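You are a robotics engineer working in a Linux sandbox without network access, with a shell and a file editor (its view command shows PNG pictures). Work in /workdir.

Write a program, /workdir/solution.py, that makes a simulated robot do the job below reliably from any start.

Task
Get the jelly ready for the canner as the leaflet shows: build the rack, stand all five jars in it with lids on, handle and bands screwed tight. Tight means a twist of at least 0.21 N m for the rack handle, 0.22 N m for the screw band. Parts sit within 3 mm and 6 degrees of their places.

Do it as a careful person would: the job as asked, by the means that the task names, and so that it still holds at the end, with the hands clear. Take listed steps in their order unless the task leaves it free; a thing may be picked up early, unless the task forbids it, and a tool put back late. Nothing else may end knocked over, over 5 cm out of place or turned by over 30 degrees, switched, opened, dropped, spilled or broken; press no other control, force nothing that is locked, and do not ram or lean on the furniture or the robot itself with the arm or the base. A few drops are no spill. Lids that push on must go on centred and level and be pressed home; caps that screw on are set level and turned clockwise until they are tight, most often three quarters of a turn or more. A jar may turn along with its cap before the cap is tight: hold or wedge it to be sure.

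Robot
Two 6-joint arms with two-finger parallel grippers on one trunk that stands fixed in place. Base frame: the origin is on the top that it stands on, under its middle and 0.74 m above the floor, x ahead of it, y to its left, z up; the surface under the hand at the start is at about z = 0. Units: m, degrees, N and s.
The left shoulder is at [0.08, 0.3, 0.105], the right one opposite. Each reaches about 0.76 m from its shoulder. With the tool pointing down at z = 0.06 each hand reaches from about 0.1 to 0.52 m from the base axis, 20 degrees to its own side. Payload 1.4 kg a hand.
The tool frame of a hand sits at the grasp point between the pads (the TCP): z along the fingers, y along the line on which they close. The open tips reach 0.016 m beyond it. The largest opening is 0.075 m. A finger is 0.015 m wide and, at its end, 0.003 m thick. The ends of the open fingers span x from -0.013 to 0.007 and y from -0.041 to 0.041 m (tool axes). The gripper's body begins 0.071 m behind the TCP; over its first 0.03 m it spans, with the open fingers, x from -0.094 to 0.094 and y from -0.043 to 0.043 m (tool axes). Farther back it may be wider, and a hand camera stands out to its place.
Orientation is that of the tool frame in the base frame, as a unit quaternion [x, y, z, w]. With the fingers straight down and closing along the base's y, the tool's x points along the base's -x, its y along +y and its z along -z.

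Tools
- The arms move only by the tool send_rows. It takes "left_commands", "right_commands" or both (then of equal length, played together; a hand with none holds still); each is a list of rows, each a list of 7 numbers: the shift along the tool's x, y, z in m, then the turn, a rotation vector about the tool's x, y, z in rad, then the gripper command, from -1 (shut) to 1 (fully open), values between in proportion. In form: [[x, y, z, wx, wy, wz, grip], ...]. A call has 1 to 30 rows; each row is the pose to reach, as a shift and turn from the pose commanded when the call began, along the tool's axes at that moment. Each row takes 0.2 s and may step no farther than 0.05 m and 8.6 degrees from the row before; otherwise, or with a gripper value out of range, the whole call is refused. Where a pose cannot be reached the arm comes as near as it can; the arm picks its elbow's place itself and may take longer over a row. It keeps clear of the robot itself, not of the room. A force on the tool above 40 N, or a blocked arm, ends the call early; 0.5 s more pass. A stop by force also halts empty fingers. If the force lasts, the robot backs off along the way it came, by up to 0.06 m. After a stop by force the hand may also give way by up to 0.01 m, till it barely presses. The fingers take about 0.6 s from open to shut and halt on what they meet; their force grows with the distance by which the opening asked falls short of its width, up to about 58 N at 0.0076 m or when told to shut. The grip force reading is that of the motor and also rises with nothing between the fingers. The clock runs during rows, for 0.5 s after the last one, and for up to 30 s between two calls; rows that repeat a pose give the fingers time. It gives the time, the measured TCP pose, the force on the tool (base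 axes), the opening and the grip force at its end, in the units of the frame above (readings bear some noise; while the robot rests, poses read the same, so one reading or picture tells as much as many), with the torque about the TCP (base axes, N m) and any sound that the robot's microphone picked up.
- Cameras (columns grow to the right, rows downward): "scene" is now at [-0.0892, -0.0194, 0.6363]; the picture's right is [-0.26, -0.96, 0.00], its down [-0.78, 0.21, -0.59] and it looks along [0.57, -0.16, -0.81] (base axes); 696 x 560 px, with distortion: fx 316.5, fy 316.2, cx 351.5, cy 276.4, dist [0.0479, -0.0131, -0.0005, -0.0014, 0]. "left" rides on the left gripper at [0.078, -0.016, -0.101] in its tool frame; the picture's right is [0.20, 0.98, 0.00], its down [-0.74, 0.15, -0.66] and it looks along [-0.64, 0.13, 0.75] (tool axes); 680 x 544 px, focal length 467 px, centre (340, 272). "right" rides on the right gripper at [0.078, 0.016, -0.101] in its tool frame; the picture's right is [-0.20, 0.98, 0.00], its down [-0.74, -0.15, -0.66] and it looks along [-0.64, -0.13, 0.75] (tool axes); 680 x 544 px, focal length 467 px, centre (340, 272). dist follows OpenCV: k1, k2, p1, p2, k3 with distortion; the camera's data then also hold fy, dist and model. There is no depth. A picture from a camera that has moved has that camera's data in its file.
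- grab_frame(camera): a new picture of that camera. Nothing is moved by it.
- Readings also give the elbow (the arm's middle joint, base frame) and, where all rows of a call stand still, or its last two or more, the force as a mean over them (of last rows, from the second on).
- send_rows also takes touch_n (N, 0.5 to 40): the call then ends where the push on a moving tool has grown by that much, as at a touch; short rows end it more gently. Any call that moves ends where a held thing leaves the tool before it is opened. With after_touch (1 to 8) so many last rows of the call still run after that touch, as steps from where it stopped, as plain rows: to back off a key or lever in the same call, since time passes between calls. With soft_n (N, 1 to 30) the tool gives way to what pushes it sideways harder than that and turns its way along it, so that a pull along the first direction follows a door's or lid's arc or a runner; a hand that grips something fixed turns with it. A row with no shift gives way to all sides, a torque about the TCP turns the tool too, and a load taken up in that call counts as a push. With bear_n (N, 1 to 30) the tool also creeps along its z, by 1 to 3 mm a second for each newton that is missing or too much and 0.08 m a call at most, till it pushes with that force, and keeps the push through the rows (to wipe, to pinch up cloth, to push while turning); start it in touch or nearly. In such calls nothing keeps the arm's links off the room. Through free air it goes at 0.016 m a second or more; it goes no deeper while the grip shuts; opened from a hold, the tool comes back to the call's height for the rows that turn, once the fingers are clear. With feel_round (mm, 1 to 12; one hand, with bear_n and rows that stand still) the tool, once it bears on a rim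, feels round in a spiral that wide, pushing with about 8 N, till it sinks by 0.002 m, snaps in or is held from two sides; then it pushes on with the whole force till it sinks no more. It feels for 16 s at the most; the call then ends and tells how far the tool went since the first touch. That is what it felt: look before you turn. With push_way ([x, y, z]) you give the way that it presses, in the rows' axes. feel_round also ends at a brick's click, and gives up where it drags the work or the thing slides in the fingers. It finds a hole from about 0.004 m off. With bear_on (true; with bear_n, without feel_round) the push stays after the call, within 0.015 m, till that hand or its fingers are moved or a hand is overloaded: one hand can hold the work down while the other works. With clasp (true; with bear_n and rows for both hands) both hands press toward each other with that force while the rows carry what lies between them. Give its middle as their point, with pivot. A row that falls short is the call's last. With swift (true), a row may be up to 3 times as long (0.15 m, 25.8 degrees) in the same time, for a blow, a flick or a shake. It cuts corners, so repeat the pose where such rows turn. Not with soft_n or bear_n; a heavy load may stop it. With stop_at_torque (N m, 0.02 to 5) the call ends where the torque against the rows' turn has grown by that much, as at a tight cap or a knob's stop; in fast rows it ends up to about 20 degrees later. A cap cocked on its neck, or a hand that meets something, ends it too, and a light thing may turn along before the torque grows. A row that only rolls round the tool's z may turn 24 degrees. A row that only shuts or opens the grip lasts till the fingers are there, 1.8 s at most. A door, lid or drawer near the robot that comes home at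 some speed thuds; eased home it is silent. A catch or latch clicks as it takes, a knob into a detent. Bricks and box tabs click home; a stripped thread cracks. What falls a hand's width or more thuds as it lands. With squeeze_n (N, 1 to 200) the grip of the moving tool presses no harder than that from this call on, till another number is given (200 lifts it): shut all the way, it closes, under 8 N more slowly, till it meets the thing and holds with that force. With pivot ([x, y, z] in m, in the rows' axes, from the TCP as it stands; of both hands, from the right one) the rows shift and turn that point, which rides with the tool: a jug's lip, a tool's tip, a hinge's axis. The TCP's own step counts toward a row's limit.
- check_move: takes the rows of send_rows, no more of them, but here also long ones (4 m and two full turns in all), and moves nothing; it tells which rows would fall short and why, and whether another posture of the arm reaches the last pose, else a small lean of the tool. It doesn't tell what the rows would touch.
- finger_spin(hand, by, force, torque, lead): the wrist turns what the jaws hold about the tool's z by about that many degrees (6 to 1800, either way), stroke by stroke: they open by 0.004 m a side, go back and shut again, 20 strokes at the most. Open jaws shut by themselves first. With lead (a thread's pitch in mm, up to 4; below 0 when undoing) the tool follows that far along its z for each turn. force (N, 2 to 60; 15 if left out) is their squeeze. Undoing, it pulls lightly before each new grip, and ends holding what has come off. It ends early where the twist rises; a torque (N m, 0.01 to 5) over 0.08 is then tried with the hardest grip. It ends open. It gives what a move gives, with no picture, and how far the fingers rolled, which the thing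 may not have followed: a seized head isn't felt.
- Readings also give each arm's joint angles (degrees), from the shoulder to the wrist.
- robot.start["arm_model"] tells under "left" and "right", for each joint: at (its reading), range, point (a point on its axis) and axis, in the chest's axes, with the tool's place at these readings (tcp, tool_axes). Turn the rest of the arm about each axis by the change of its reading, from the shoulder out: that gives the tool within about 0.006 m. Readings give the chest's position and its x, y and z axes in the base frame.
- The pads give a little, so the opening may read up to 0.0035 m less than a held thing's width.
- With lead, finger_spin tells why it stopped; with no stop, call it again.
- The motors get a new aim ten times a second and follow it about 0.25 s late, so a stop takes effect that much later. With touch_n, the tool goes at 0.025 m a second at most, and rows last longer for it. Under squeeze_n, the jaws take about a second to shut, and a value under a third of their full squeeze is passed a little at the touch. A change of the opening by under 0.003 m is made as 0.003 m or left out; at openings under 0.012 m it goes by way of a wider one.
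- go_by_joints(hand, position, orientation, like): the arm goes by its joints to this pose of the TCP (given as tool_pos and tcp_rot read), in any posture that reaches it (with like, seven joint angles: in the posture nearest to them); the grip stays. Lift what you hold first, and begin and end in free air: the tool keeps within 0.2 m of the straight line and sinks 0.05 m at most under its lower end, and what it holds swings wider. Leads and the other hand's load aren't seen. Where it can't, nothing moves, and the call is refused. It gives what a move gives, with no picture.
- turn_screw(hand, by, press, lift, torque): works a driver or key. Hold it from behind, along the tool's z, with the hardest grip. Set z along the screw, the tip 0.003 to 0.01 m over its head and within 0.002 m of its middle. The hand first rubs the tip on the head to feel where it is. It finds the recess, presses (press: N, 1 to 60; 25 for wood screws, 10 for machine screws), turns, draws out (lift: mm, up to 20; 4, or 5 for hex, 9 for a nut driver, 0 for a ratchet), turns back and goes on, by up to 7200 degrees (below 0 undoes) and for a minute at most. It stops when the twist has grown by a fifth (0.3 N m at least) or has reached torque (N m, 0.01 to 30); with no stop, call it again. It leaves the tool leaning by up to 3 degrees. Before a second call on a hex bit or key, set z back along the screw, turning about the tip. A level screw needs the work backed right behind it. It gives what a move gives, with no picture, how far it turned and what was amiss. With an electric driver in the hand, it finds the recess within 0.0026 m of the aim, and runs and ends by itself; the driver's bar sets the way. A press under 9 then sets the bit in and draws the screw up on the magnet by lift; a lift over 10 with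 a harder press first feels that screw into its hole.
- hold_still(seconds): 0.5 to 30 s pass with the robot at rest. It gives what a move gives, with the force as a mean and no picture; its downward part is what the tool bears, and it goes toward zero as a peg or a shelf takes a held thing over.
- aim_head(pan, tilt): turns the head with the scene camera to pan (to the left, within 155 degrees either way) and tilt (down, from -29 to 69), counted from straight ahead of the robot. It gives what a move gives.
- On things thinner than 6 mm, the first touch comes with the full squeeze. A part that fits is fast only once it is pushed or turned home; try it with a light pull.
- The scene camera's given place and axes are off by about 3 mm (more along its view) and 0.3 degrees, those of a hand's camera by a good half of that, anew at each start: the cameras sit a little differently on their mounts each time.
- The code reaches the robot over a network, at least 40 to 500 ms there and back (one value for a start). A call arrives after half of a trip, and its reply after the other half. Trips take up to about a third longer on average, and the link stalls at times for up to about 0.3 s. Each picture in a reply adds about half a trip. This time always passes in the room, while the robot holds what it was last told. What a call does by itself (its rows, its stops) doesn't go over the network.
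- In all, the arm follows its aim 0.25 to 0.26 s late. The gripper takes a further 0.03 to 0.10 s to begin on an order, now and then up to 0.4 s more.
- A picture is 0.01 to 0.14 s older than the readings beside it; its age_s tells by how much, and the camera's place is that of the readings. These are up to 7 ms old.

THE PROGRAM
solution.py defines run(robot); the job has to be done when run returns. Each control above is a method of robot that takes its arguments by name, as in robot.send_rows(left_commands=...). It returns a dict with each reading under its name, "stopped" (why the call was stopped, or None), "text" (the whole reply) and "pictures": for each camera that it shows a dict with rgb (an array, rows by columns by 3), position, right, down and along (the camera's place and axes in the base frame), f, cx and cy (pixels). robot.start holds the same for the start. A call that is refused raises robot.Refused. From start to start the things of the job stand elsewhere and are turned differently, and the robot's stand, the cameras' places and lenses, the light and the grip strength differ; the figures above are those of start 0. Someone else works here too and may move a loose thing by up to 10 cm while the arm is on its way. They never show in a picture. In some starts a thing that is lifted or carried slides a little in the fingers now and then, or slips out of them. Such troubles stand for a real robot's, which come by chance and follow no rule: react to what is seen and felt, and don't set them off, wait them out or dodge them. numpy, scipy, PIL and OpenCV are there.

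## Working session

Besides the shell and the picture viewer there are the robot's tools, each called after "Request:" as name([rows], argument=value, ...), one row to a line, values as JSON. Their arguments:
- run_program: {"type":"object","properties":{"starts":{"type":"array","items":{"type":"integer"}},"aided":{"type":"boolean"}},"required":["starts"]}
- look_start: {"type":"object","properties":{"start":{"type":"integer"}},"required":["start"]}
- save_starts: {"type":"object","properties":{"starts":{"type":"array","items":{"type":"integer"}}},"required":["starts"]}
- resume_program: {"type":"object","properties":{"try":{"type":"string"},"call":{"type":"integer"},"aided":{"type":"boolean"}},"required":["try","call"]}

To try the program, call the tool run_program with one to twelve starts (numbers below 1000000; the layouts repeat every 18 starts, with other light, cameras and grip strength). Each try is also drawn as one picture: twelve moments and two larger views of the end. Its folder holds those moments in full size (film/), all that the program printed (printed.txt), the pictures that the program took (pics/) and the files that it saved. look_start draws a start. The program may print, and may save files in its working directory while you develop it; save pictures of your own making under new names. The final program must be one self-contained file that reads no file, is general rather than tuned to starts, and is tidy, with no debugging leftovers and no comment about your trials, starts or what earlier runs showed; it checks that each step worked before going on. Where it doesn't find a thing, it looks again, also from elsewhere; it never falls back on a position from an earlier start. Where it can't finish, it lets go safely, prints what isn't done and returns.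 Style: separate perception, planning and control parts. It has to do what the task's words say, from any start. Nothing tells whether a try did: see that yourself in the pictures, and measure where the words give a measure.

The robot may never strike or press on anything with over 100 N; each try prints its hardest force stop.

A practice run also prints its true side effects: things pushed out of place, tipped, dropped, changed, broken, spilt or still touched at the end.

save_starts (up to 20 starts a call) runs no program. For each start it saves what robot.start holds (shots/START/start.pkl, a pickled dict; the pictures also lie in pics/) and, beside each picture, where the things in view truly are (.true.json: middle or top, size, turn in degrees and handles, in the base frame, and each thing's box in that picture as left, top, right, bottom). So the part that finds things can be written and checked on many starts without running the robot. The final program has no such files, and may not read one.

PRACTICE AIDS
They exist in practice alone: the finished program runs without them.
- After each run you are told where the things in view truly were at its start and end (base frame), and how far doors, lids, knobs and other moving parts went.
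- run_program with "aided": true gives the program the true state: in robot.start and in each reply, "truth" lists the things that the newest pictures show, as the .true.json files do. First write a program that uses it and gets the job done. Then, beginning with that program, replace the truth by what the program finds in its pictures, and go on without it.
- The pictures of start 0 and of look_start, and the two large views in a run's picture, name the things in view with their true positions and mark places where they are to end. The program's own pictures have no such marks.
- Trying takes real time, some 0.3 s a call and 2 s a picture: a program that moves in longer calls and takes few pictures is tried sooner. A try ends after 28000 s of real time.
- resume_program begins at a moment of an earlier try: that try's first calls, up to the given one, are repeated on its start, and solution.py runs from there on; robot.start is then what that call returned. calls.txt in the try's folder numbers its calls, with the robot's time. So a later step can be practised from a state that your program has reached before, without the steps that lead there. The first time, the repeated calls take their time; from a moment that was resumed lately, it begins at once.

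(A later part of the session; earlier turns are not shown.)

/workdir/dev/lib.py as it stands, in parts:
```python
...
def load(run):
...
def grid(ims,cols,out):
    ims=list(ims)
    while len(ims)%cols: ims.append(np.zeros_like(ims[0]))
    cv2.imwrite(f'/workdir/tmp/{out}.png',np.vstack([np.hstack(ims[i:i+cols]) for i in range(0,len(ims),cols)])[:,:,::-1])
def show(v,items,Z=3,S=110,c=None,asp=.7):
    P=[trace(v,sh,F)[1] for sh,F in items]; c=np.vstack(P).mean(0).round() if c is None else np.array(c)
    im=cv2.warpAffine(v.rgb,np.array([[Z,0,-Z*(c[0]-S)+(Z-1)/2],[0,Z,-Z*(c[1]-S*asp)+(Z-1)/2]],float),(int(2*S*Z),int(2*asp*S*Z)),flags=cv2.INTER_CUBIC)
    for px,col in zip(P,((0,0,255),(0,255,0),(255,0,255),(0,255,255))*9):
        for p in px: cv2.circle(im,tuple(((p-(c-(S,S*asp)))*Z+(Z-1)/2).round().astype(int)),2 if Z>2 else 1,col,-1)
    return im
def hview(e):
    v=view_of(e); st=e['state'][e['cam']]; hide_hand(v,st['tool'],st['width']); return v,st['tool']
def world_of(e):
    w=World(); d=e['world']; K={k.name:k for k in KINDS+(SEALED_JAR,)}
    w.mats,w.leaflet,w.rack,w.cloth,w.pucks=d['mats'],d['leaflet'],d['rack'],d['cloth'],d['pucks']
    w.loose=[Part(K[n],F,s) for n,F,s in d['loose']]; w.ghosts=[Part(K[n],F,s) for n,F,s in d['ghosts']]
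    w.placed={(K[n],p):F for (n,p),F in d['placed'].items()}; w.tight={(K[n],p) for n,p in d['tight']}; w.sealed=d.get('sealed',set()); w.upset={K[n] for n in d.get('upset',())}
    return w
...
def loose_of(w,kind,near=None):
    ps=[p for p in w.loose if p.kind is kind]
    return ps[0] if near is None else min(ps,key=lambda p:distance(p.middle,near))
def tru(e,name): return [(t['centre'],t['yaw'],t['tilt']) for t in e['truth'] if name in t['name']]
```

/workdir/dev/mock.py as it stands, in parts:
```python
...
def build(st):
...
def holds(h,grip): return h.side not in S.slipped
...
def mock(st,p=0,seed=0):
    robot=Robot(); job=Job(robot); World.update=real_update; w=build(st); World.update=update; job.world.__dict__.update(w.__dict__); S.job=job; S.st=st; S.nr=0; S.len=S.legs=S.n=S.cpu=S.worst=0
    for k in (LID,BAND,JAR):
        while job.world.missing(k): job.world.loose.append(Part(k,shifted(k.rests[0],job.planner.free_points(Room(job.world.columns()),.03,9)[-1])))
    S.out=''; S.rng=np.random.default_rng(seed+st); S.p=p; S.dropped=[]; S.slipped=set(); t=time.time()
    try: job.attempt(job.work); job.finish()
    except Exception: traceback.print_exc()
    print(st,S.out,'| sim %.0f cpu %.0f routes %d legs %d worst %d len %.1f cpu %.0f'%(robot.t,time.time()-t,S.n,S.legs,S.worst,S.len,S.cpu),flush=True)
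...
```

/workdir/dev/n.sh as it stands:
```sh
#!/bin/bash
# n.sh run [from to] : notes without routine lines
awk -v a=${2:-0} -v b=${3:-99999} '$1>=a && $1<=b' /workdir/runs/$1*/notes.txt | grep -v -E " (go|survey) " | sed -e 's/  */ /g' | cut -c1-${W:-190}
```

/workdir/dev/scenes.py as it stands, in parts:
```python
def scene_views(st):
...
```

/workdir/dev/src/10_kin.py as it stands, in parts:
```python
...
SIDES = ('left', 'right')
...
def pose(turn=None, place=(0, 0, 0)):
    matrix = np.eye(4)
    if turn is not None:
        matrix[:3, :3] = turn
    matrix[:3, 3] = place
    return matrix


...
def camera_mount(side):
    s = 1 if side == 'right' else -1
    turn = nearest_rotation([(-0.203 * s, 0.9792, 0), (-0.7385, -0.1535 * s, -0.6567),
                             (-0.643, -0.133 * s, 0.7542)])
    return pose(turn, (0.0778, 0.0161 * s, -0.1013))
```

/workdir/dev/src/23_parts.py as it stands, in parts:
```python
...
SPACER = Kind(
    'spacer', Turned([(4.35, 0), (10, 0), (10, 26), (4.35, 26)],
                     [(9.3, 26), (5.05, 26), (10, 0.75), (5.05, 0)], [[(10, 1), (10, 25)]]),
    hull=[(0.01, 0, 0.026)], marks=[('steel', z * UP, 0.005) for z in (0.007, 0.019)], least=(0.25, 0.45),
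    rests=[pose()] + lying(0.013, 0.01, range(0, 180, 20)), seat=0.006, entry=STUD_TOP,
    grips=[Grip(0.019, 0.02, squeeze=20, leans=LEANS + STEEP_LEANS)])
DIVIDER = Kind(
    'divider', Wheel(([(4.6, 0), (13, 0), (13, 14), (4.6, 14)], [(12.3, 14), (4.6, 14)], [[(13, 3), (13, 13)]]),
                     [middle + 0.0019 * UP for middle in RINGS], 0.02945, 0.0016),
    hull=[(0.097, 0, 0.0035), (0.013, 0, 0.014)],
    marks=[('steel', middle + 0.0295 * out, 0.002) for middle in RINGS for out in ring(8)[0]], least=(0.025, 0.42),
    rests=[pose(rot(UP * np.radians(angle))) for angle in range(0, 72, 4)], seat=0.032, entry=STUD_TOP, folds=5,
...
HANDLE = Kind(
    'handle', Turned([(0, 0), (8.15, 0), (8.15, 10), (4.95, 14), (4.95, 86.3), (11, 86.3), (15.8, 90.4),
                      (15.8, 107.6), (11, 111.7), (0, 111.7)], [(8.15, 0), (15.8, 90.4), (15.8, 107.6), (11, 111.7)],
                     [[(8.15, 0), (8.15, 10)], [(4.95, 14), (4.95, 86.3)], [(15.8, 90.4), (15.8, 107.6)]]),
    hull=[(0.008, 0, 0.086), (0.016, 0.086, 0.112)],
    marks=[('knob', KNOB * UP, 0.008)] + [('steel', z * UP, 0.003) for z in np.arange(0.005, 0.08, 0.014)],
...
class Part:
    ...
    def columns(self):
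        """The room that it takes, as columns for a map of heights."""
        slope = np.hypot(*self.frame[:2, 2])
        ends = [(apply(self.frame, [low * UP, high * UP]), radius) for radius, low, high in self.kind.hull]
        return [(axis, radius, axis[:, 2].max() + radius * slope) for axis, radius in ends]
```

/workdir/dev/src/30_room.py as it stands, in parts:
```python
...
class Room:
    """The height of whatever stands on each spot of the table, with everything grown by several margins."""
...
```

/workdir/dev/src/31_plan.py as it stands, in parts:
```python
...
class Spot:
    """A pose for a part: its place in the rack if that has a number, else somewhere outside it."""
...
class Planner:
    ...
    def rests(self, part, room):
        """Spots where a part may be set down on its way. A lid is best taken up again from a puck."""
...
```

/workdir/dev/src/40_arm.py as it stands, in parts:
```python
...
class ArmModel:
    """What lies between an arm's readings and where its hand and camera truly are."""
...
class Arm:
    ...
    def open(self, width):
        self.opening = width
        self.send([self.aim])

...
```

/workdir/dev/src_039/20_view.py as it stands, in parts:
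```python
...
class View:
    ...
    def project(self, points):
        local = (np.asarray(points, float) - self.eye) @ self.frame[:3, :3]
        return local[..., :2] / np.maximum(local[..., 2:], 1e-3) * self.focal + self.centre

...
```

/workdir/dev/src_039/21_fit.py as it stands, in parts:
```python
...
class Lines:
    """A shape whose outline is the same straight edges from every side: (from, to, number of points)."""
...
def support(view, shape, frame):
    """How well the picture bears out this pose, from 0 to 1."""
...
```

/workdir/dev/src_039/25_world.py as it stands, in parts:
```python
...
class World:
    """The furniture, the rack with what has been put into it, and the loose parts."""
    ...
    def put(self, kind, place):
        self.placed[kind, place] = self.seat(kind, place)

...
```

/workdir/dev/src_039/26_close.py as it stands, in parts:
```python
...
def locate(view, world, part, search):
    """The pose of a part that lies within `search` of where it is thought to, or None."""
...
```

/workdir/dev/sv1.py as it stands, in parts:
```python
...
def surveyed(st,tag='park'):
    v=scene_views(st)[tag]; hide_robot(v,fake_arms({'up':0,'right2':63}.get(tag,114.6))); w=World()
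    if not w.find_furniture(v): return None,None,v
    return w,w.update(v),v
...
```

```bash
cd /workdir; export OMP_NUM_THREADS=1 OPENBLAS_NUM_THREADS=1; rm -f tmp/nr_*; (timeout 570 python3 dev/mock.py 0 0 2 4 6 8 10 12 14 16 > tmp/m0.txt 2>&1 &) ; timeout 570 python3 dev/mock.py 0 1 3 5 7 9 11 13 15 17 | grep -v "^Setback\|rack is built"; sleep 5; grep -v "^Setback\|rack is built" tmp/m0.txt
```

```text
1  sp:r-45^(7) sp:l0>(1) di:l30>(2) ha:rss90_(15) ha:r52^(9) ha:l10>(0)[l150] ja:l0>(0) ja:l10>(1) ja:l-10>(1) ja:l40>(2) ja:l-10>(3) li:l0>(0) li:l10>(0) li:l0>(0) li:l30>(1) li:l0>(2) ba:l0>(0)[l90]{l10} ba:l0>(0)[l80]{l10} ba:l-10>(1)[l90]{l-20} ba:l30>(2)[l90]{l40} ba:l-20>(2)[l80]{l-20} | sim 1701 cpu 54 routes 106 legs 172 worst 4 len 45.6 cpu 19
3  sp:l-90_(11) sp:l-38^(5) sp:l0>(1) di:l30>(2) ha:r15^(7) ha:l10>(0)[l160] ja:l10>(0) ja:l0>(0) ja:l-10>(1) ja:l40>(2) ja:l-20>(5) li:l0>(0) li:l0>(0) li:l10>(0) li:l-10>(1) li:l30>(1) ba:l0>(0)[l90]{l0} ba:l0>(0)[l90]{l10} ba:l0>(1)[l90]{l-20} ba:l10>(2)[l80]{r30} ba:l30>(2)[l90]{l40} | sim 1708 cpu 56 routes 107 legs 174 worst 4 len 50.0 cpu 22
5  sp:l20>(1) di:l30>(2) ha:rs-60^(10) ha:l10>(0)[l150] ja:l0>(0) ja:l10>(0) ja:l10>(1) ja:l-10>(1) ja:l40>(2) li:l0>(0) li:l10>(0) li:l0>(0) li:l30>(1) li:l-10>(1) ba:l0>(0)[l90]{l10} ba:l0>(0)[l90]{l10} ba:l0>(1)[l80]{l-20} ba:l10>(1)[l80]{l-10} ba:l30>(2)[l90]{l30} | sim 1624 cpu 43 routes 99 legs 158 worst 4 len 43.0 cpu 17
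Not done: 1 handle(s) not in the rack; 5 jar(s) not in the rack; 5 lid(s) not in the rack; 5 band(s) not in the rack.
7  sp:r10>(1) di:r0>(1) ha:r30^(8) ha:r10>(0) !!the handle doesn't go into its place @put_in<install<attempt!! ha:r15>(0) !!the handle doesn't go into its place @put_in<install<attempt!! ha:r20>(0) !!the handle doesn't go into its place @put_in<install<attempt!! ha:r10>(1) !!the handle doesn't go into its place @put_in<install<attempt!! ha:r15>(1) !!the handle doesn't go into its place @put_in<install<attempt!! ha:r20>(2) !!the handle doesn't go into its place @put_in<install<attempt!! | sim 748 cpu 13 routes 43 legs 47 worst 3 len 17.6 cpu 1
Not done: 1 handle(s) not in the rack; 5 jar(s) not in the rack; 5 lid(s) not in the rack; 5 band(s) not in the rack.
9  sp:r-45^(10) sp:r0>(0) di:r0>(1) !!no handle is within reach @install<attempt!! !!no handle is within reach @install<attempt!! !!no handle is within reach @install<attempt!! !!no handle is within reach @install<attempt!! !!no handle is within reach @install<attempt!! !!no handle is within reach @install<attempt!! | sim 911 cpu 13 routes 169 legs 174 worst 2 len 71.1 cpu 4
11  sp:r10>(1) di:r0>(1) ha:rs105_(18) ha:r75^(9) ha:r10>(0)[r160] ja:r40>(2) ja:l40>(2) ja:l40>(2) ja:r40>(2) ja:l10^(3) ja:r0>(0) li:r10>(0) li:r10>(0) li:r30>(1) li:l30>(1) li:r40>(2) ba:r0>(0)[r90]{r0} ba:r0>(0)[r90]{r0} ba:r0>(1)[r90]{r-20} ba:r0>(1)[r80]{r-20} ba:r30>(2)[r90]{r40} | sim 1713 cpu 55 routes 109 legs 176 worst 4 len 49.5 cpu 20
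13  sp:r20>(1) di:r0>(1) ha:rs-60^(10) ha:r10>(0)[r150] ja:l-10>(1) ja:r40>(2) ja:l-20>(2) ja:l10^(3) ja:r0>(0) ja:l20^(3) ja:r0>(0) li:r10>(0) li:r30>(1) li:l-10>(1) li:r-20>(2) li:l0^(3) li:r10>(0) ba:r-10>(0)[r90]{r-10} ba:r0>(0)[r90]{r10} ba:r0>(0)[r90]{r10} ba:r-10>(2)[r80]{r-20} ba:r30>(2)[r90]{r30} | sim 1825 cpu 54 routes 116 legs 192 worst 4 len 56.8 cpu 25
15  sp:l20>(1) di:r10>(1) ha:r20>(0)[l150] ja:l0>(0) ja:l0>(0) ja:l10>(1) ja:l10>(1) ja:l40>(2) li:l0>(0) li:l10>(0) li:l0>(0) li:l30>(1) li:l-10>(2) ba:l0>(0)[l60]{l0} ba:r-10>(1)[l80]{l10} ba:l0>(1)[l80]{l-20} ba:r10>(1)[l90]{l40} ba:r-30>(3)[l80]{l10} | sim 1722 cpu 41 routes 102 legs 165 worst 3 len 53.2 cpu 22
17  sp:r30>(2) di:r0>(1) ha:rss105_(15) ha:l-38^(9) ha:r10>(0)[r150] ja:l-10>(1) ja:r40>(2) ja:l-20>(2) ja:l10^(3) ja:r0>(0) ja:l10^(3) ja:r0>(0) li:r10>(0) li:l-10>(1) li:r30>(1) li:r40>(2) li:l-30>(5) ba:r0>(0)[r90]{r10} ba:r0>(0)[r90]{r10} ba:l-10>(1)[r80]{r-20} ba:r-10>(2)[r90]{r-20} ba:r40>(3)[r90]{r30} | sim 1915 cpu 67 routes 120 legs 201 worst 3 len 65.4 cpu 29
0  sp:r10>(1) di:r0>(1) ha:rs-60^(10) ha:r10>(0)[r170] ja:l40>(2) ja:r40>(2) ja:r40>(2) ja:r40>(5) ja:l10^(3) ja:r0>(0) li:r0>(0) li:r10>(0) li:l30>(1) li:r30>(1) li:r30>(1) ba:r0>(0)[r90]{r0} ba:r0>(0)[r90]{r0} ba:r0>(1)[r90]{r-20} ba:r0>(1)[r60]{r-20} ba:r0>(1)[r60]{r30} | sim 1739 cpu 44 routes 106 legs 162 worst 4 len 50.7 cpu 18
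2  sp:r0>(1) di:r0>(1) ha:r20>(0)[r150] ja:l-10>(1) ja:l-20>(2) ja:r40>(2) ja:l10^(3) ja:r0>(0) ja:l10^(3) ja:r0>(0) li:r10>(0) li:l-10>(1) li:r30>(1) li:r40>(2) li:l-30>(3) ba:r0>(0)[r90]{r0} ba:r0>(1)[r90]{r-10} ba:r10>(1)[r80]{r10} ba:r0>(1)[r70]{r-10} ba:r20>(2)[r90]{r40} | sim 1784 cpu 47 routes 110 legs 182 worst 4 len 55.5 cpu 24
4  sp:r20>(1) di:r0>(1) ha:rs-60^(10) ha:r10>(0)[r150] ja:l-10>(1) ja:r40>(2) ja:l40>(2) ja:r30>(2) ja:l10^(3) ja:r0>(0) li:r10>(0) li:r30>(1) li:l30>(1) li:r-20>(2) li:l0^(3) li:r10>(0) ba:r0>(0)[r90]{r10} ba:r0>(0)[r90]{r0} ba:l-10>(1)[r80]{r-20} ba:r-10>(1)[r90]{r-20} ba:r-20>(3)[r90]{r40} | sim 1838 cpu 54 routes 115 legs 189 worst 4 len 59.2 cpu 24
6  sp:l-38^(8) sp:r0>(1) di:r0>(1) ha:rs90_(17) ha:r75^(9) ha:r10>(0)[r150] ja:l40>(2) ja:r40>(2) ja:l40>(2) ja:l0^(3) ja:r0>(0) ja:l20^(4) ja:r10>(1) li:r10>(0) li:l30>(1) li:r40>(2) li:r40>(2) li:l0^(3) li:r10>(0) ba:r0>(0)[r90]{r10} ba:r-10>(1)[r90]{r0} ba:r10>(1)[r80]{r10} ba:r-10>(1)[r90]{r0} ba:r0>(1)[r90]{r0} | sim 1898 cpu 70 routes 123 legs 204 worst 3 len 61.0 cpu 27
8  sp:l0>(0) di:l10>(1) ha:r20^(7) ha:l10>(0)[l160] ja:l10>(1) ja:l10>(1) ja:l40>(2) ja:l-20>(2) ja:l20>(3) li:l0>(0) li:l0>(0) li:l0>(0) li:l0>(1) li:l30>(1) ba:l0>(0)[l90]{l-20} ba:l0>(0)[l90]{l0} ba:l0>(0)[l80]{l-10} ba:l-10>(1)[l80]{l-10} ba:l-10>(1)[l90]{l0} | sim 1632 cpu 43 routes 99 legs 163 worst 4 len 43.3 cpu 19
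Not done: 1 handle(s) not in the rack; 5 jar(s) not in the rack; 5 lid(s) not in the rack; 5 band(s) not in the rack.
10  sp:r0>(1) di:r0>(1) !!no handle is within reach @install<attempt!! !!no handle is within reach @install<attempt!! !!no handle is within reach @install<attempt!! !!no handle is within reach @install<attempt!! !!no handle is within reach @install<attempt!! !!no handle is within reach @install<attempt!! | sim 134 cpu 2 routes 13 legs 16 worst 2 len 7.5 cpu 1
12  sp:l30>(2) di:r0>(1) ha:rs-60^(12) ha:r15>(0)[l140] ja:l0>(0) ja:l0>(0) ja:l0>(1) ja:l10>(1) ja:l-10>(1) li:l0>(0) li:l10>(0) li:l0>(0) li:l-10>(1) li:l30>(1) ba:l0>(0)[l90]{l0} ba:r0>(0)[l80]{l10} ba:r0>(0)[r90]{r10} ba:r10>(1)[l80]{l-20} ba:l-10>(2)[l80]{l10} | sim 1703 cpu 45 routes 103 legs 162 worst 4 len 52.2 cpu 19
14  sp:r0>(0) di:r0>(1) ha:r30^(8) ha:r10>(0)[r150] ja:l-10>(1) ja:r40>(2) ja:l-20>(2) ja:l10^(3) ja:r0>(0) ja:l20^(4) ja:r0>(0) li:r10>(0) li:l30>(1) li:r30>(1) li:r40>(2) li:r40>(5) ba:r0>(0)[r90]{r-10} ba:r0>(0)[r90]{r10} ba:r10>(1)[r80]{r10} ba:r0>(1)[r70]{r-20} ba:r-10>(2)[r90]{r40} | sim 1796 cpu 51 routes 111 legs 187 worst 5 len 53.7 cpu 22
16  sp:l0>(1) di:l30>(2) ha:rs-60^(11) ha:l10>(0)[l160] ja:l0>(0) ja:l10>(1) ja:l-10>(1) ja:l-20>(2) ja:l40>(2) li:l0>(0) li:l0>(0) li:l0>(0) li:l0>(1) li:l-10>(1) ba:l0>(0)[l90]{l0} ba:l0>(0)[l90]{l0} ba:l0>(1)[l90]{l-20} ba:l10>(1)[r90]{l-20} ba:l30>(2)[l90]{l40} | sim 1624 cpu 43 routes 101 legs 161 worst 3 len 45.7 cpu 18
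```

```bash
cd /workdir; cat > tmp/a.py <<'EOF'
import sys; sys.argv=sys.argv[:1]; exec(open('/workdir/dev/mock.py').read())
World.update=real_update
ims=[]
for st in (9,10):
    w=build(st); models={s:ArmModel(s,camera_mount(s)) for s in SIDES}; P=Planner(w,models,Counter())
    print(st,[(t['centre'],t['yaw'],t['tilt']) for t in LAY[st] if 'handle' in t['name']],OFF[st])
    print([(p.kind.name,p.middle) for p in w.loose if p.kind is HANDLE])
    _,_,v=surveyed(st); im=v.rgb.copy(); im[v.hidden>0]//=2; ims.append(cv2.resize(im[100:420],None,fx=1.6,fy=1.6))
    w.loose=[p for p in w.loose if p.kind not in (SPACER,DIVIDER)]; w.put(SPACER,0); w.put(DIVIDER,0)
    for part in [p for p in w.loose if p.kind is HANDLE]:
        print(part.frame)
        room=Room(w.columns(part))
        h=P.holds(HANDLE,Spot(part.frame,empty=False),room); print({(k[0],k[1].height,k[2]):round(c[0],1) for k,c in h.items()})
        for sp in P.rests(part,room):
            h=P.holds(HANDLE,sp,room); print(sp.frame[:3,3],sp.frame[:3,2],[(k[0][0],int(k[1].height*1e3),k[2]) for k,c in h.items() if k[1].height<.09 or sp.frame[2,2]<.5])
grid(ims,1,'o')
EOF
python3 tmp/a.py | cut -c1-250
```

```text
9 [([0.332, -0.557, 0.018], -153.0, 80)] (0, 0.05)
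[]
10 [([0.39, -0.629, 0.013], -91.0, 85)] (0, 0)
[('handle', array([ 0.399, -0.636,  0.014]))]
[[-0.054 -0.105 -0.993  0.454]
 [ 0.002 -0.994  0.105 -0.642]
 [-0.999  0.004  0.054  0.011]
 [ 0.     0.     0.     1.   ]]
{}
[ 0.31  -0.306  0.   ] [0. 0. 1.] [('r', 55, -60)]
[ 0.235 -0.216  0.   ] [0. 0. 1.] []
[ 0.235 -0.111  0.   ] [0. 0. 1.] [('l', 55, -60), ('r', 55, -60)]
[ 0.46  -0.306  0.   ] [0. 0. 1.] [('r', 55, -60)]
[ 0.265 -0.051  0.   ] [0. 0. 1.] []
[ 0.385 -0.306  0.   ] [0. 0. 1.] [('r', 55, -60)]
[ 0.49  -0.066  0.   ] [0. 0. 1.] []
[ 0.49  -0.246  0.   ] [0. 0. 1.] [('r', 55, -60)]
[ 0.415 -0.366  0.008] [0. 0. 1.] [('r', 55, -60)]
[ 0.34  -0.366  0.008] [0. 0. 1.] [('r', 55, -60)]
[ 0.175 -0.156  0.   ] [0. 0. 1.] [('l', 55, -60)]
[ 0.205 -0.276  0.   ] [0. 0. 1.] []
[ 0.19  -0.051  0.   ] [0. 0. 1.] [('l', 55, -60), ('r', 55, -60)]
[0.235 0.009 0.008] [0. 0. 1.] [('l', 55, -60)]
[ 0.119 -0.111  0.016] [1. 0. 0.] [('l', 99, -90), ('l', 99, 75), ('l', 99, 90), ('l', 55, -90), ('l', 55, -75), ('l', 55, 75), ('l', 55, 90), ('l', 55, 105), ('l', 55, 120), ('l', 30, -90), ('l', 30, -75), ('l', 30, 75), ('l', 30, 90), ('l', 30, 105
[ 0.135 -0.151  0.016] [0.707 0.707 0.   ] [('l', 99, -90), ('l', 99, -75), ('l', 99, -60), ('l', 99, -52), ('l', 99, -45), ('l', 99, 60), ('l', 99, 75), ('l', 99, 90), ('l', 55, -90), ('l', 55, -75), ('l', 55, -60), ('l', 55, 75), ('l', 30, -90), ('
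[ 0.175 -0.167  0.016] [0. 1. 0.] [('l', 99, -90), ('l', 99, -75), ('l', 99, -60), ('l', 99, -52), ('l', 99, -45), ('l', 99, -38), ('l', 55, -90), ('l', 55, -75), ('l', 55, -60), ('l', 30, -75), ('l', 30, -60), ('r', 99, 75), ('r', 99, 90), ('r', 55,
[ 0.215 -0.151  0.016] [-0.707  0.707  0.   ] [('l', 99, -90), ('l', 99, -75), ('l', 55, -90), ('l', 55, -75), ('l', 55, -60), ('l', 30, -90), ('l', 30, -75), ('l', 30, -60), ('r', 99, -90), ('r', 99, -75), ('r', 99, 75), ('r', 99, 90), ('r', 55, -12
[ 0.231 -0.111  0.016] [-1.  0.  0.] [('l', 99, -90), ('l', 99, -75), ('l', 99, 90), ('l', 55, -120), ('l', 55, -105), ('l', 55, -90), ('l', 55, -75), ('l', 55, -60), ('l', 55, 90), ('l', 55, 105), ('l', 30, -105), ('l', 30, -90), ('l', 30, -75), ('l
[ 0.215 -0.071  0.016] [-0.707 -0.707  0.   ] [('l', 99, 90), ('l', 55, -120), ('l', 55, -105), ('l', 55, -90), ('l', 55, 90), ('l', 55, 105), ('l', 55, 120), ('l', 30, -105), ('l', 30, -90), ('l', 30, 75), ('l', 30, 90), ('l', 30, 105), ('l', 30, 12
[ 0.175 -0.055  0.016] [-0. -1.  0.] [('l', 55, 90), ('l', 55, 105), ('l', 55, 120), ('l', 30, 90), ('l', 30, 105), ('l', 30, 120), ('r', 99, -90), ('r', 99, -75), ('r', 99, -60), ('r', 99, -52), ('r', 99, -45), ('r', 99, -38), ('r', 99, 60), ('r', 9
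[ 0.135 -0.071  0.016] [ 0.707 -0.707  0.   ] [('l', 55, 90), ('l', 55, 105), ('l', 55, 120), ('l', 30, 90), ('l', 30, 105), ('l', 30, 120), ('r', 99, -90), ('r', 99, -75), ('r', 99, -60), ('r', 99, -52), ('r', 99, 75), ('r', 99, 90), ('r', 55, -120)
[ 0.119 -0.186  0.016] [1. 0. 0.] [('l', 99, -90), ('l', 99, -75), ('l', 99, 90), ('l', 55, -90), ('l', 55, -75), ('l', 55, 75), ('l', 55, 90), ('l', 55, 105), ('l', 55, 120), ('l', 30, -90), ('l', 30, -75), ('l', 30, 75), ('l', 30, 90), ('l', 30, 10
[ 0.135 -0.226  0.016] [0.707 0.707 0.   ] [('l', 99, -90), ('l', 99, -75), ('l', 99, -60), ('l', 99, -52), ('l', 99, -45), ('l', 99, -38), ('l', 99, 75), ('l', 99, 90), ('l', 55, -90), ('l', 55, -75), ('l', 55, -60), ('l', 55, 75), ('l', 30, -75), (
[ 0.175 -0.242  0.016] [0. 1. 0.] [('l', 99, -75), ('l', 99, -60), ('l', 99, -52), ('l', 99, -45), ('l', 99, -38), ('l', 55, -75), ('l', 55, -60), ('l', 30, -60)]
[ 0.215 -0.226  0.016] [-0.707  0.707  0.   ] [('l', 99, -90), ('l', 99, -75), ('l', 99, -60), ('l', 55, -90), ('l', 55, -75), ('l', 55, -60), ('l', 30, -75), ('l', 30, -60), ('r', 99, -90), ('r', 99, -75), ('r', 55, -120), ('r', 55, -105), ('r', 55,
[ 0.231 -0.186  0.016] [-1.  0.  0.] [('l', 99, -90), ('l', 99, -75), ('l', 99, 90), ('l', 55, -105), ('l', 55, -90), ('l', 55, -75), ('l', 55, -60), ('l', 55, 90), ('l', 55, 105), ('l', 30, -105), ('l', 30, -90), ('l', 30, -75), ('l', 30, -60), ('l'
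[ 0.215 -0.146  0.016] [-0.707 -0.707  0.   ] [('l', 55, -120), ('l', 55, -105), ('l', 55, 90), ('l', 55, 105), ('l', 55, 120), ('l', 30, -105), ('l', 30, 90), ('l', 30, 105), ('l', 30, 120), ('r', 55, -105), ('r', 55, -90), ('r', 55, -75), ('r', 30,
[ 0.175 -0.13   0.016] [-0. -1.  0.] [('l', 55, 105), ('l', 55, 120), ('l', 30, 105), ('l', 30, 120), ('r', 99, -90), ('r', 99, -75), ('r', 99, -60), ('r', 99, 90), ('r', 55, -120), ('r', 55, -105), ('r', 55, -90), ('r', 55, -75), ('r', 55, -60), ('r
[ 0.135 -0.146  0.016] [ 0.707 -0.707  0.   ] [('l', 55, 90), ('l', 55, 105), ('l', 55, 120), ('l', 30, 90), ('l', 30, 105), ('l', 30, 120), ('r', 99, -90), ('r', 99, -75), ('r', 55, -120), ('r', 55, -105), ('r', 55, -90), ('r', 55, -75), ('r', 55, -
[ 0.149 -0.246  0.016] [1. 0. 0.] [('l', 55, -105), ('l', 55, -90), ('l', 55, -75), ('l', 55, 90), ('l', 55, 105), ('l', 55, 120), ('l', 30, -90), ('l', 30, -75), ('l', 30, 75), ('l', 30, 90), ('l', 30, 105), ('l', 30, 120)]
[ 0.165 -0.286  0.016] [0.707 0.707 0.   ] [('l', 99, -60), ('l', 99, -52), ('l', 99, 75), ('l', 99, 90), ('l', 55, -75), ('l', 55, -60), ('l', 55, 75), ('l', 30, -60)]
[ 0.205 -0.302  0.016] [0. 1. 0.] [('l', 99, -75), ('l', 99, -60), ('l', 99, -52), ('l', 99, -45), ('l', 99, -38), ('l', 55, -60), ('l', 30, -60), ('r', 55, -105), ('r', 55, -90), ('r', 55, 105), ('r', 55, 120), ('r', 30, -90), ('r', 30, -75), ('r', 
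[ 0.245 -0.286  0.016] [-0.707  0.707  0.   ] [('l', 99, -75), ('l', 99, -60), ('l', 99, -52), ('l', 99, -45), ('l', 99, -38), ('l', 55, -75), ('l', 55, -60), ('l', 30, -60), ('r', 99, -90), ('r', 99, -75), ('r', 55, -120), ('r', 55, -105), ('r', 55,
[ 0.261 -0.246  0.016] [-1.  0.  0.] [('l', 55, -90), ('l', 55, -75), ('l', 55, -60), ('l', 55, 75), ('l', 55, 90), ('l', 55, 105), ('l', 30, -90), ('l', 30, -75), ('l', 30, -60), ('l', 30, 75), ('l', 30, 90), ('l', 30, 105), ('r', 99, -90), ('r', 99
[ 0.245 -0.206  0.016] [-0.707 -0.707  0.   ] [('l', 55, -120), ('l', 55, -105), ('l', 55, 105), ('l', 55, 120), ('l', 30, -105), ('l', 30, 90), ('l', 30, 105), ('l', 30, 120), ('r', 99, -90), ('r', 55, -120), ('r', 55, -105), ('r', 55, -90), ('r', 5
[ 0.205 -0.19   0.016] [-0. -1.  0.] [('l', 55, 120), ('l', 30, 120), ('r', 99, -90), ('r', 99, -75), ('r', 55, -120), ('r', 55, -105), ('r', 55, -90), ('r', 55, -75), ('r', 55, -60), ('r', 55, 90), ('r', 55, 105), ('r', 30, -105), ('r', 30, -90), ('
[ 0.165 -0.206  0.016] [ 0.707 -0.707  0.   ] [('l', 55, 105), ('l', 55, 120), ('l', 30, 105), ('l', 30, 120), ('r', 55, -90), ('r', 55, 120), ('r', 30, -90), ('r', 30, 105)]
[ 0.329 -0.411  0.024] [1. 0. 0.] [('r', 99, 90), ('r', 55, 90), ('r', 55, 105), ('r', 55, 120), ('r', 30, 75), ('r', 30, 90), ('r', 30, 105), ('r', 30, 120)]
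[ 0.345 -0.451  0.024] [0.707 0.707 0.   ] [('r', 99, -90), ('r', 99, 75), ('r', 99, 90), ('r', 55, -120), ('r', 55, -105), ('r', 55, -90), ('r', 55, 75), ('r', 55, 90), ('r', 55, 105), ('r', 55, 120), ('r', 30, -105), ('r', 30, -90), ('r', 30, 75), 
[ 0.385 -0.467  0.024] [0. 1. 0.] [('r', 99, -90), ('r', 99, -75), ('r', 99, -60), ('r', 99, -52), ('r', 99, 60), ('r', 99, 75), ('r', 99, 90), ('r', 55, -120), ('r', 55, -105), ('r', 55, -90), ('r', 55, -75), ('r', 55, -60), ('r', 55, 75), ('r', 55,
[ 0.425 -0.451  0.024] [-0.707  0.707  0.   ] [('r', 99, -30), ('r', 99, -90), ('r', 99, -75), ('r', 99, -60), ('r', 99, -52), ('r', 99, -45), ('r', 99, -38), ('r', 55, -105), ('r', 55, -90), ('r', 55, -75), ('r', 55, -60), ('r', 30, -90), ('r', 30, 
[ 0.441 -0.411  0.024] [-1.  0.  0.] [('r', 99, -90), ('r', 99, -75), ('r', 99, -60), ('r', 99, -52), ('r', 99, -45), ('r', 99, -38), ('r', 55, -90), ('r', 55, -75), ('r', 55, -60), ('r', 30, -90), ('r', 30, -75), ('r', 30, -60)]
[ 0.425 -0.371  0.024] [-0.707 -0.707  0.   ] [('r', 99, -90), ('r', 99, -75), ('r', 99, -60), ('r', 99, -52), ('r', 99, -45), ('r', 99, -38), ('r', 99, 60), ('r', 99, 75), ('r', 99, 90), ('r', 55, -120), ('r', 55, -105), ('r', 55, -90), ('r', 55, -7
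[ 0.385 -0.355  0.024] [-0. -1.  0.] [('r', 99, -90), ('r', 99, 60), ('r', 99, 75), ('r', 99, 90), ('r', 55, -120), ('r', 55, -105), ('r', 55, -90), ('r', 55, -75), ('r', 55, 75), ('r', 55, 90), ('r', 55, 105), ('r', 55, 120), ('r', 30, -105), ('r', 
[ 0.345 -0.371  0.024] [ 0.707 -0.707  0.   ] [('r', 99, 90), ('r', 55, 75), ('r', 55, 90), ('r', 55, 105), ('r', 55, 120), ('r', 30, 75), ('r', 30, 90), ('r', 30, 105), ('r', 30, 120)]
[ 0.389 -0.441  0.024] [1. 0. 0.] [('r', 55, 90), ('r', 55, 105), ('r', 55, 120), ('r', 30, 90), ('r', 30, 105), ('r', 30, 120)]
[ 0.405 -0.481  0.024] [0.707 0.707 0.   ] [('r', 99, 75), ('r', 99, 90), ('r', 55, -120), ('r', 55, -105), ('r', 55, -90), ('r', 55, 75), ('r', 55, 90), ('r', 55, 105), ('r', 55, 120), ('r', 30, -105), ('r', 30, -90), ('r', 30, -75), ('r', 30, 75), 
[ 0.445 -0.497  0.024] [0. 1. 0.] [('r', 99, -90), ('r', 99, -75), ('r', 99, -60), ('r', 99, -52), ('r', 99, -45), ('r', 99, 52), ('r', 99, 60), ('r', 99, 75), ('r', 99, 90), ('r', 55, -120), ('r', 55, -105), ('r', 55, -90), ('r', 55, -75), ('r', 55,
[ 0.485 -0.481  0.024] [-0.707  0.707  0.   ] [('r', 99, -30), ('r', 99, -90), ('r', 99, -75), ('r', 99, -60), ('r', 99, -52), ('r', 99, -45), ('r', 99, -38), ('r', 55, -90), ('r', 55, -75), ('r', 55, -60), ('r', 30, -90), ('r', 30, -75), ('r', 30, -
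[ 0.501 -0.441  0.024] [-1.  0.  0.] [('r', 99, -90), ('r', 99, -75), ('r', 99, -60), ('r', 99, -52), ('r', 99, -45), ('r', 99, -38), ('r', 55, -90), ('r', 55, -75), ('r', 55, -60), ('r', 30, -90), ('r', 30, -75), ('r', 30, -60)]
[ 0.485 -0.401  0.024] [-0.707 -0.707  0.   ] [('r', 99, -90), ('r', 99, -75), ('r', 99, -60), ('r', 99, -52), ('r', 99, -45), ('r', 99, -38), ('r', 99, 52), ('r', 99, 60), ('r', 99, 75), ('r', 99, 90), ('r', 55, -120), ('r', 55, -105), ('r', 55, -90
[ 0.445 -0.385  0.024] [-0. -1.  0.] [('r', 99, -90), ('r', 99, 75), ('r', 99, 90), ('r', 55, -120), ('r', 55, -105), ('r', 55, -90), ('r', 55, 75), ('r', 55, 90), ('r', 55, 105), ('r', 55, 120), ('r', 30, -105), ('r', 30, -90), ('r', 30, -75), ('r',
[ 0.405 -0.401  0.024] [ 0.707 -0.707  0.   ] [('r', 55, 90), ('r', 55, 105), ('r', 55, 120), ('r', 30, 90), ('r', 30, 105), ('r', 30, 120)]
```

View /workdir/tmp/o.png

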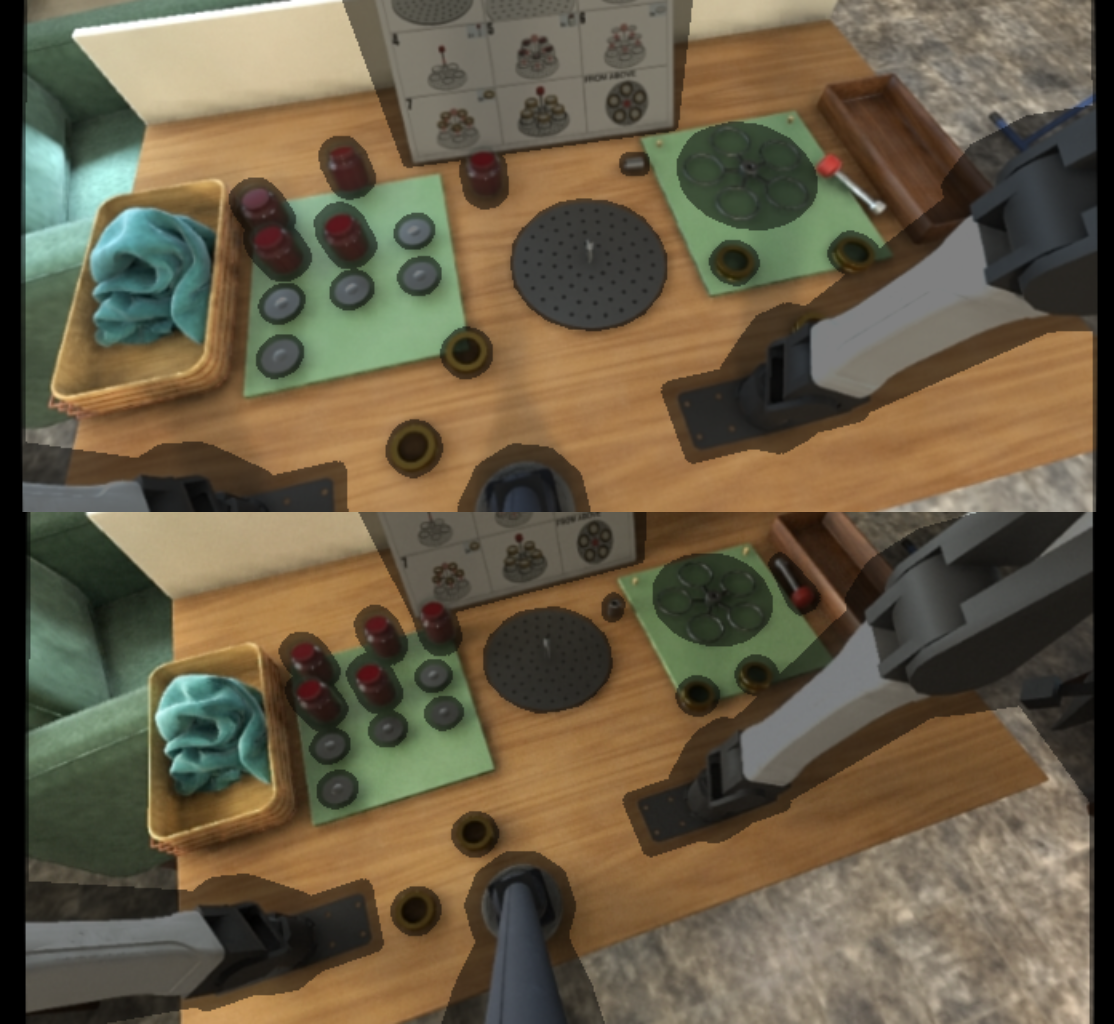

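```bash
cd /workdir; cat > tmp/a.py <<'EOF'
import sys; sys.argv=sys.argv[:1]; exec(open('/workdir/dev/mock.py').read())
World.update=real_update
import json
rr=World.refine
def refine(w,v,p):
    b=p.middle; r=rr(w,v,p)
    if p.kind is HANDLE: print('  handle cand',b,'->',p.middle,r,support(v,HANDLE.shape,p.frame))
    return r
World.refine=refine
for st in (9,10):
    w=build(st); print(st,[m[:3,3] for m in w.mats])
    for f in glob.glob(f'/workdir/shots/{st}/**/*scene.true.json',recursive=True):
        d=json.load(open(f)); d=d if isinstance(d,list) else d.get('things',d)
        for t in d:
            if not any(k in t['name'] for k in ('jelly','lid','band')): print({k:v for k,v in t.items() if k!='box'})
World.refine=rr
for st in range(18):
    w=build(st); h=[p for p in w.loose if p.kind is HANDLE]; t=[t for t in LAY[st] if 'handle' in t['name']][0]
    ys=sorted(m[1,3] for m in w.mats)
    print(st,t['centre'],t['yaw'],t['tilt'],'from mat middle %.3f'%(t['centre'][1]-ys[0]),h and (h[0].middle-t['centre']), [(u['name'],round(u['centre'][1]-ys[0],3),u['size'],u['yaw'],u['foot_top_z']) for u in LAY[st] if 'tray' in u['name'] or 'box' in u['name']])
EOF
python3 tmp/a.py | cut -c1-250
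```

```text
  handle cand [ 0.338 -0.561  0.013] -> [ 0.338 -0.562  0.013] 0.0 0.44258310247644417
  handle cand [ 0.315 -0.473  0.064] -> [ 0.306 -0.471  0.063] 0.0 0.30696817116616865
9 [array([ 0.361, -0.427,  0.008]), array([0.36 , 0.167, 0.008])]
{'name': 'canning rack plate', 'centre': [0.303, -0.149, 0.026], 'size': [0.208, 0.208, 0.053], 'yaw': -80.0, 'tilt': 0, 'foot_top_z': [0.0, 0.053]}
{'name': 'rack spacer', 'centre': [0.456, -0.262, 0.009], 'size': [0.02, 0.02, 0.026], 'yaw': -5.0, 'tilt': 90, 'foot_top_z': [-0.004, 0.022]}
{'name': 'jar divider', 'centre': [0.406, -0.425, 0.015], 'size': [0.188, 0.183, 0.014], 'yaw': -90.0, 'tilt': 0, 'foot_top_z': [0.008, 0.022]}
{'name': 'rack handle', 'centre': [0.332, -0.557, 0.018], 'size': [0.032, 0.032, 0.112], 'yaw': -153.0, 'tilt': 80, 'foot_top_z': [-0.007, 0.043]}
  handle cand [ 0.395 -0.63   0.013] -> [ 0.399 -0.636  0.014] 0.6902071513259627 0.6902071513259627
  handle cand [ 0.293 -0.545  0.064] -> [ 0.303 -0.542  0.065] 0.0 0.271931376343032
10 [array([0.362, 0.115, 0.008]), array([ 0.368, -0.476,  0.008])]
{'name': 'canning rack plate', 'centre': [0.382, -0.161, 0.026], 'size': [0.208, 0.208, 0.053], 'yaw': -93.0, 'tilt': 0, 'foot_top_z': [0.0, 0.053]}
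{'name': 'rack spacer', 'centre': [0.439, -0.304, 0.013], 'size': [0.02, 0.02, 0.026], 'yaw': 128.0, 'tilt': 0, 'foot_top_z': [0.0, 0.026]}
{'name': 'jar divider', 'centre': [0.406, -0.475, 0.015], 'size': [0.188, 0.183, 0.014], 'yaw': -90.0, 'tilt': 0, 'foot_top_z': [0.008, 0.022]}
{'name': 'rack handle', 'centre': [0.39, -0.629, 0.013], 'size': [0.032, 0.032, 0.112], 'yaw': -91.0, 'tilt': 85, 'foot_top_z': [-0.013, 0.04]}
0 [0.421, -0.6, 0.021] 9.0 86 from mat middle -0.124 [ 0.004 -0.007 -0.001] []
1 [0.433, -0.268, 0.016] -108.0 91 from mat middle -0.142 [0.005 0.005 0.004] []
2 [0.476, -0.528, 0.064] -90.0 0 from mat middle -0.115 [ 0.003  0.004 -0.   ] []
3 [0.486, -0.237, 0.064] -90.0 0 from mat middle -0.109 [-0.003 -0.002  0.001] []
4 [0.408, -0.551, 0.021] 3.0 86 from mat middle -0.127 [-0.003  0.    -0.   ] []
5 [0.335, -0.258, 0.016] -133.0 91 from mat middle -0.130 [-0.004 -0.003  0.005] []
6 [0.474, -0.557, 0.021] 179.0 86 from mat middle -0.135 [ 0.    -0.006 -0.009] []
7 [0.486, -0.587, 0.064] -90.0 0 from mat middle -0.107 [ 0.01  -0.008 -0.001] []
8 [0.495, -0.14, 0.064] -87.0 0 from mat middle -0.108 [0.009 0.002 0.   ] []
9 [0.332, -0.557, 0.018] -153.0 80 from mat middle -0.130 [] []
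10 [0.39, -0.629, 0.013] -91.0 85 from mat middle -0.153 [ 0.009 -0.007  0.001] []
11 [0.42, -0.627, 0.013] -103.0 86 from mat middle -0.154 [-0.006  0.     0.   ] []
12 [0.421, -0.41, 0.018] -83.0 81 from mat middle -0.136 [-0.004  0.001 -0.005] []
13 [0.399, -0.548, 0.021] 17.0 86 from mat middle -0.123 [ 0.    -0.003 -0.001] []
14 [0.486, -0.537, 0.064] -90.0 0 from mat middle -0.110 [ 0.006 -0.003 -0.   ] []
15 [0.486, -0.337, 0.064] -90.0 0 from mat middle -0.112 [-0.006 -0.    -0.   ] []
16 [0.357, -0.264, 0.016] -64.0 91 from mat middle -0.139 [-0.003  0.001  0.004] []
17 [0.637, -0.484, 0.013] -65.0 85 from mat middle -0.071 [-0.019  0.009  0.   ] []
```

```bash
cd /workdir; cat > tmp/a.py <<'EOF'
import sys; sys.argv=sys.argv[:1]; exec(open('/workdir/dev/mock.py').read())
World.update=real_update
ims=[]
for st,tag in ((10,'right'),(11,'right'),(1,'park'),(16,'park')):
    w=build(st); v=scene_views(st)[tag]
    m=min(w.mats,key=lambda m:m[1,3])[:3,3]*(1,1,0)
    c=v.project(m+(0.03,-0.19,0.02))
    items=[(Lines([(m+(-.15,-.174,z),m+(.17,-.174,z),30)]),pose()) for z in (0,.055)]+[(Lines([(m+(-.15,-.2,z),m+(.17,-.2,z),30)]),pose()) for z in (.04,)]
    ims.append(show(v,items,Z=4,S=70,c=c.round(),asp=.9))
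grid(ims,2,'o')
EOF
python3 tmp/a.py
```

```text
(no output)
```

View /workdir/tmp/o.png

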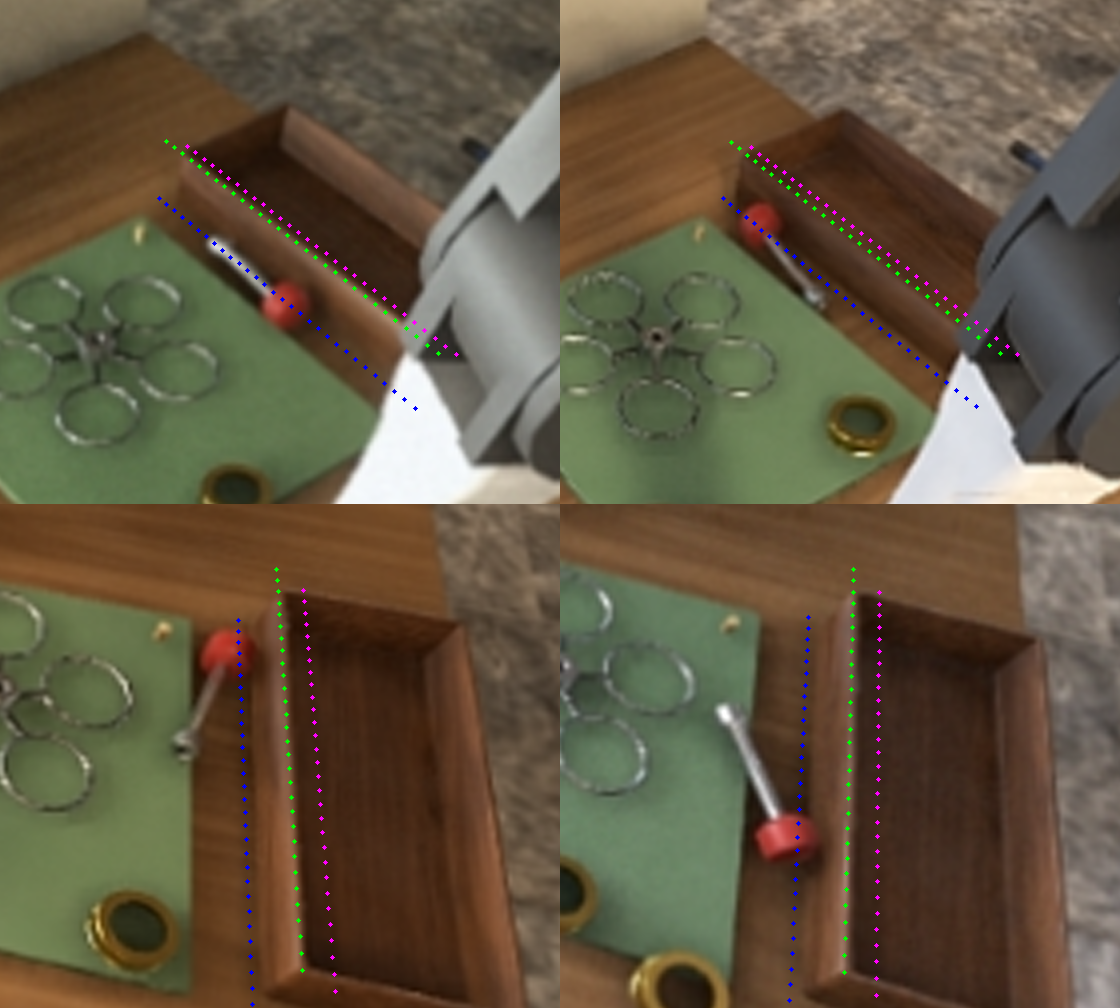

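```bash
cd /workdir; for s in 0 1 5; do W=170 dev/n.sh 037_start$s | grep -i "handle" | head -8; done
```

```text
 235 #125 p30 HOP handle right grip1 lean-60 from (479,-589,22.4 t91) to None (220,-306,0.0 t0) cost 9.8 q[-42 24 14 -70 -17 -59]
 248 #127 p31 locate handle fit=0.28 (501,-573,23.9 t90) moved=(21.3 16.0 1.5|-0.4 1.6 -3.4) T[han -25,-9 z-5 y85 t85]
 248 #127 p31 SETBACK the handle is not where it was take:1921 < install:2226 < persist:2353
 343 #163 p46 HOP handle right grip1 lean-60 from (497,-569,22.0 t91) to None (220,-306,0.0 t0) cost 9.3 q[-42 36 -11 -43 -25 -53]
 355 #165 p47 locate handle fit=0.39 (497,-569,22.8 t90) moved=(-0.3 -0.4 0.9|-0.1 0.4 -0.9) T[han -22,-12 z-5 y85 t85]
 355 #165 p47 SETBACK the handle is not where it was take:1921 < install:2226 < persist:2353
 457 #204 p64 SETBACK no handle is within reach install:2223 < persist:2353
 471 #209 p65 HOP handle right grip1 lean-60 from (478,-594,18.2 t87) to None (220,-306,0.0 t0) cost 9.1 q[-43 36 -11 -43 -20 -47]
 273 #165 p36 HOP handle right grip2 lean105 from (380,-248,20.1 t89) to None (150,184,16.0 t90) cost 14.6 q[ 12 20 12 -41 17 29]
 298 #169 p37 locate handle fit=0.54 (388,-250,20.6 t89) moved=(7.3 -1.8 0.5|0.2 0.6 2.4) T[han -8,-1 z-7 y-108 t91]
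 300 #171 p38 locate handle fit=0.56 (387,-249,19.5 t89) moved=(-0.9 0.6 -1.1|-0.0 -0.1 -0.1) T[han -7,-2 z-7 y-108 t91]
 315 #178 p39 in hand handle fit=0.71 moved=(-0.3 0.9 -2.1|0.1 4.4 0.4)
 329 #191 p40 HOP handle left grip0 lean75 from (150,184,16.0 t90) to None (235,-16,8.0 t0) cost 9.1 q[ 4 0 44 -33 10 -40]
 359 #195 p41 locate handle fit=0.66 (151,184,15.3 t89) moved=(0.2 0.2 -0.7|0.4 -0.4 -0.3) T[han -4,+1 z-13 y-47 t85]
 361 #197 p42 locate handle fit=0.72 (152,184,14.8 t89) moved=(0.9 -0.8 -0.5|0.3 -0.3 0.3) T[han -5,+2 z-13 y-47 t85]
 380 #206 p43 HOP handle left grip0 lean90 from (155,172,13.2 t89) to None (310,-16,8.0 t0) cost 13.1 q[-14 -6 45 -40 -1 -46]
 223 #127 p35 HOP handle right grip1 lean-60 from (380,-232,21.8 t90) to None (280,-18,8.0 t0) cost 10.4 q[ 11 -16 53 -69 -1 -21]
 245 #131 p36 locate handle fit=0.61 (373,-237,21.0 t91) moved=(-6.7 -5.2 -0.8|0.5 -0.8 2.3) T[han +11,+7 z-3 y-61 t91]
 247 #133 p37 locate handle fit=0.59 (376,-236,19.4 t91) moved=(3.2 1.6 -1.6|-0.1 0.2 0.1) T[han +7,+5 z-3 y-61 t91]
 263 #139 p38 in hand handle fit=0.47 moved=(-1.9 0.3 -1.2|-0.0 -1.8 -0.1)
 263 #139 p38 in hand handle fit=0.45 moved=(-0.2 0.0 -0.7|0.1 -0.7 0.2)
 279 #154 p39 HOP handle left grip0 lean10 from (280,-18,8.0 t0) to 0 (357,160,46.0 t0) cost 0.1 q[-56 26 -15 -21 1 4]
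 301 #161 p40 locate handle fit=0.58 (279,-15,7.8 t0) moved=(-0.5 3.1 -0.2|0.2 0.2 0.0) T[han +1,+2 z8 y-64 t0]
 303 #163 p41 locate handle fit=0.62 (280,-16,8.2 t0) moved=(0.3 -0.2 0.3|0.1 0.2 0.0) T[han +1,+3 z8 y-64 t0]
```

```bash
cd /workdir; cat > tmp/a.py <<'EOF'
exec(open('/workdir/dev/lib.py').read())
ims=[]
for run,k in (('037_start0',31),('037_start0',47),('037_start1',37),('037_start5',36)):
    log,P=load(run); e=P[k]; v,tool=hview(e); w=world_of(e)
    m=min(w.mats,key=lambda m:m[1,3])[:3,3]*(1,1,0)
    items=[(Lines([(m+(-.15,-d,z),m+(.17,-d,z),60)]),pose()) for d,z in ((.184,0),(.184,.05),(.136,0.008))]
    h=loose_of(w,HANDLE); F=locate(v,w,h,.02); print(F is not None and (support(v,HANDLE.shape,F),Part(HANDLE,F).middle),tru(e,'handle'))
    if F is not None: items.append((HANDLE.shape,F))
    ims.append(show(v,items,Z=1,S=340,c=(340,272),asp=.8))
grid(ims,2,'o')
EOF
python3 tmp/a.py
```

```text
False [([0.421, -0.595, 0.021], 85.0, 85)]
(0.6041774426303781, array([ 0.44 , -0.588,  0.021])) [([0.421, -0.595, 0.021], 85.0, 85)]
(0.5697942376792038, array([ 0.439, -0.268,  0.017])) [([0.433, -0.268, 0.016], -108.0, 91)]
(0.6998393148777726, array([ 0.331, -0.265,  0.017])) [([0.336, -0.26, 0.016], -61.0, 91)]
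```

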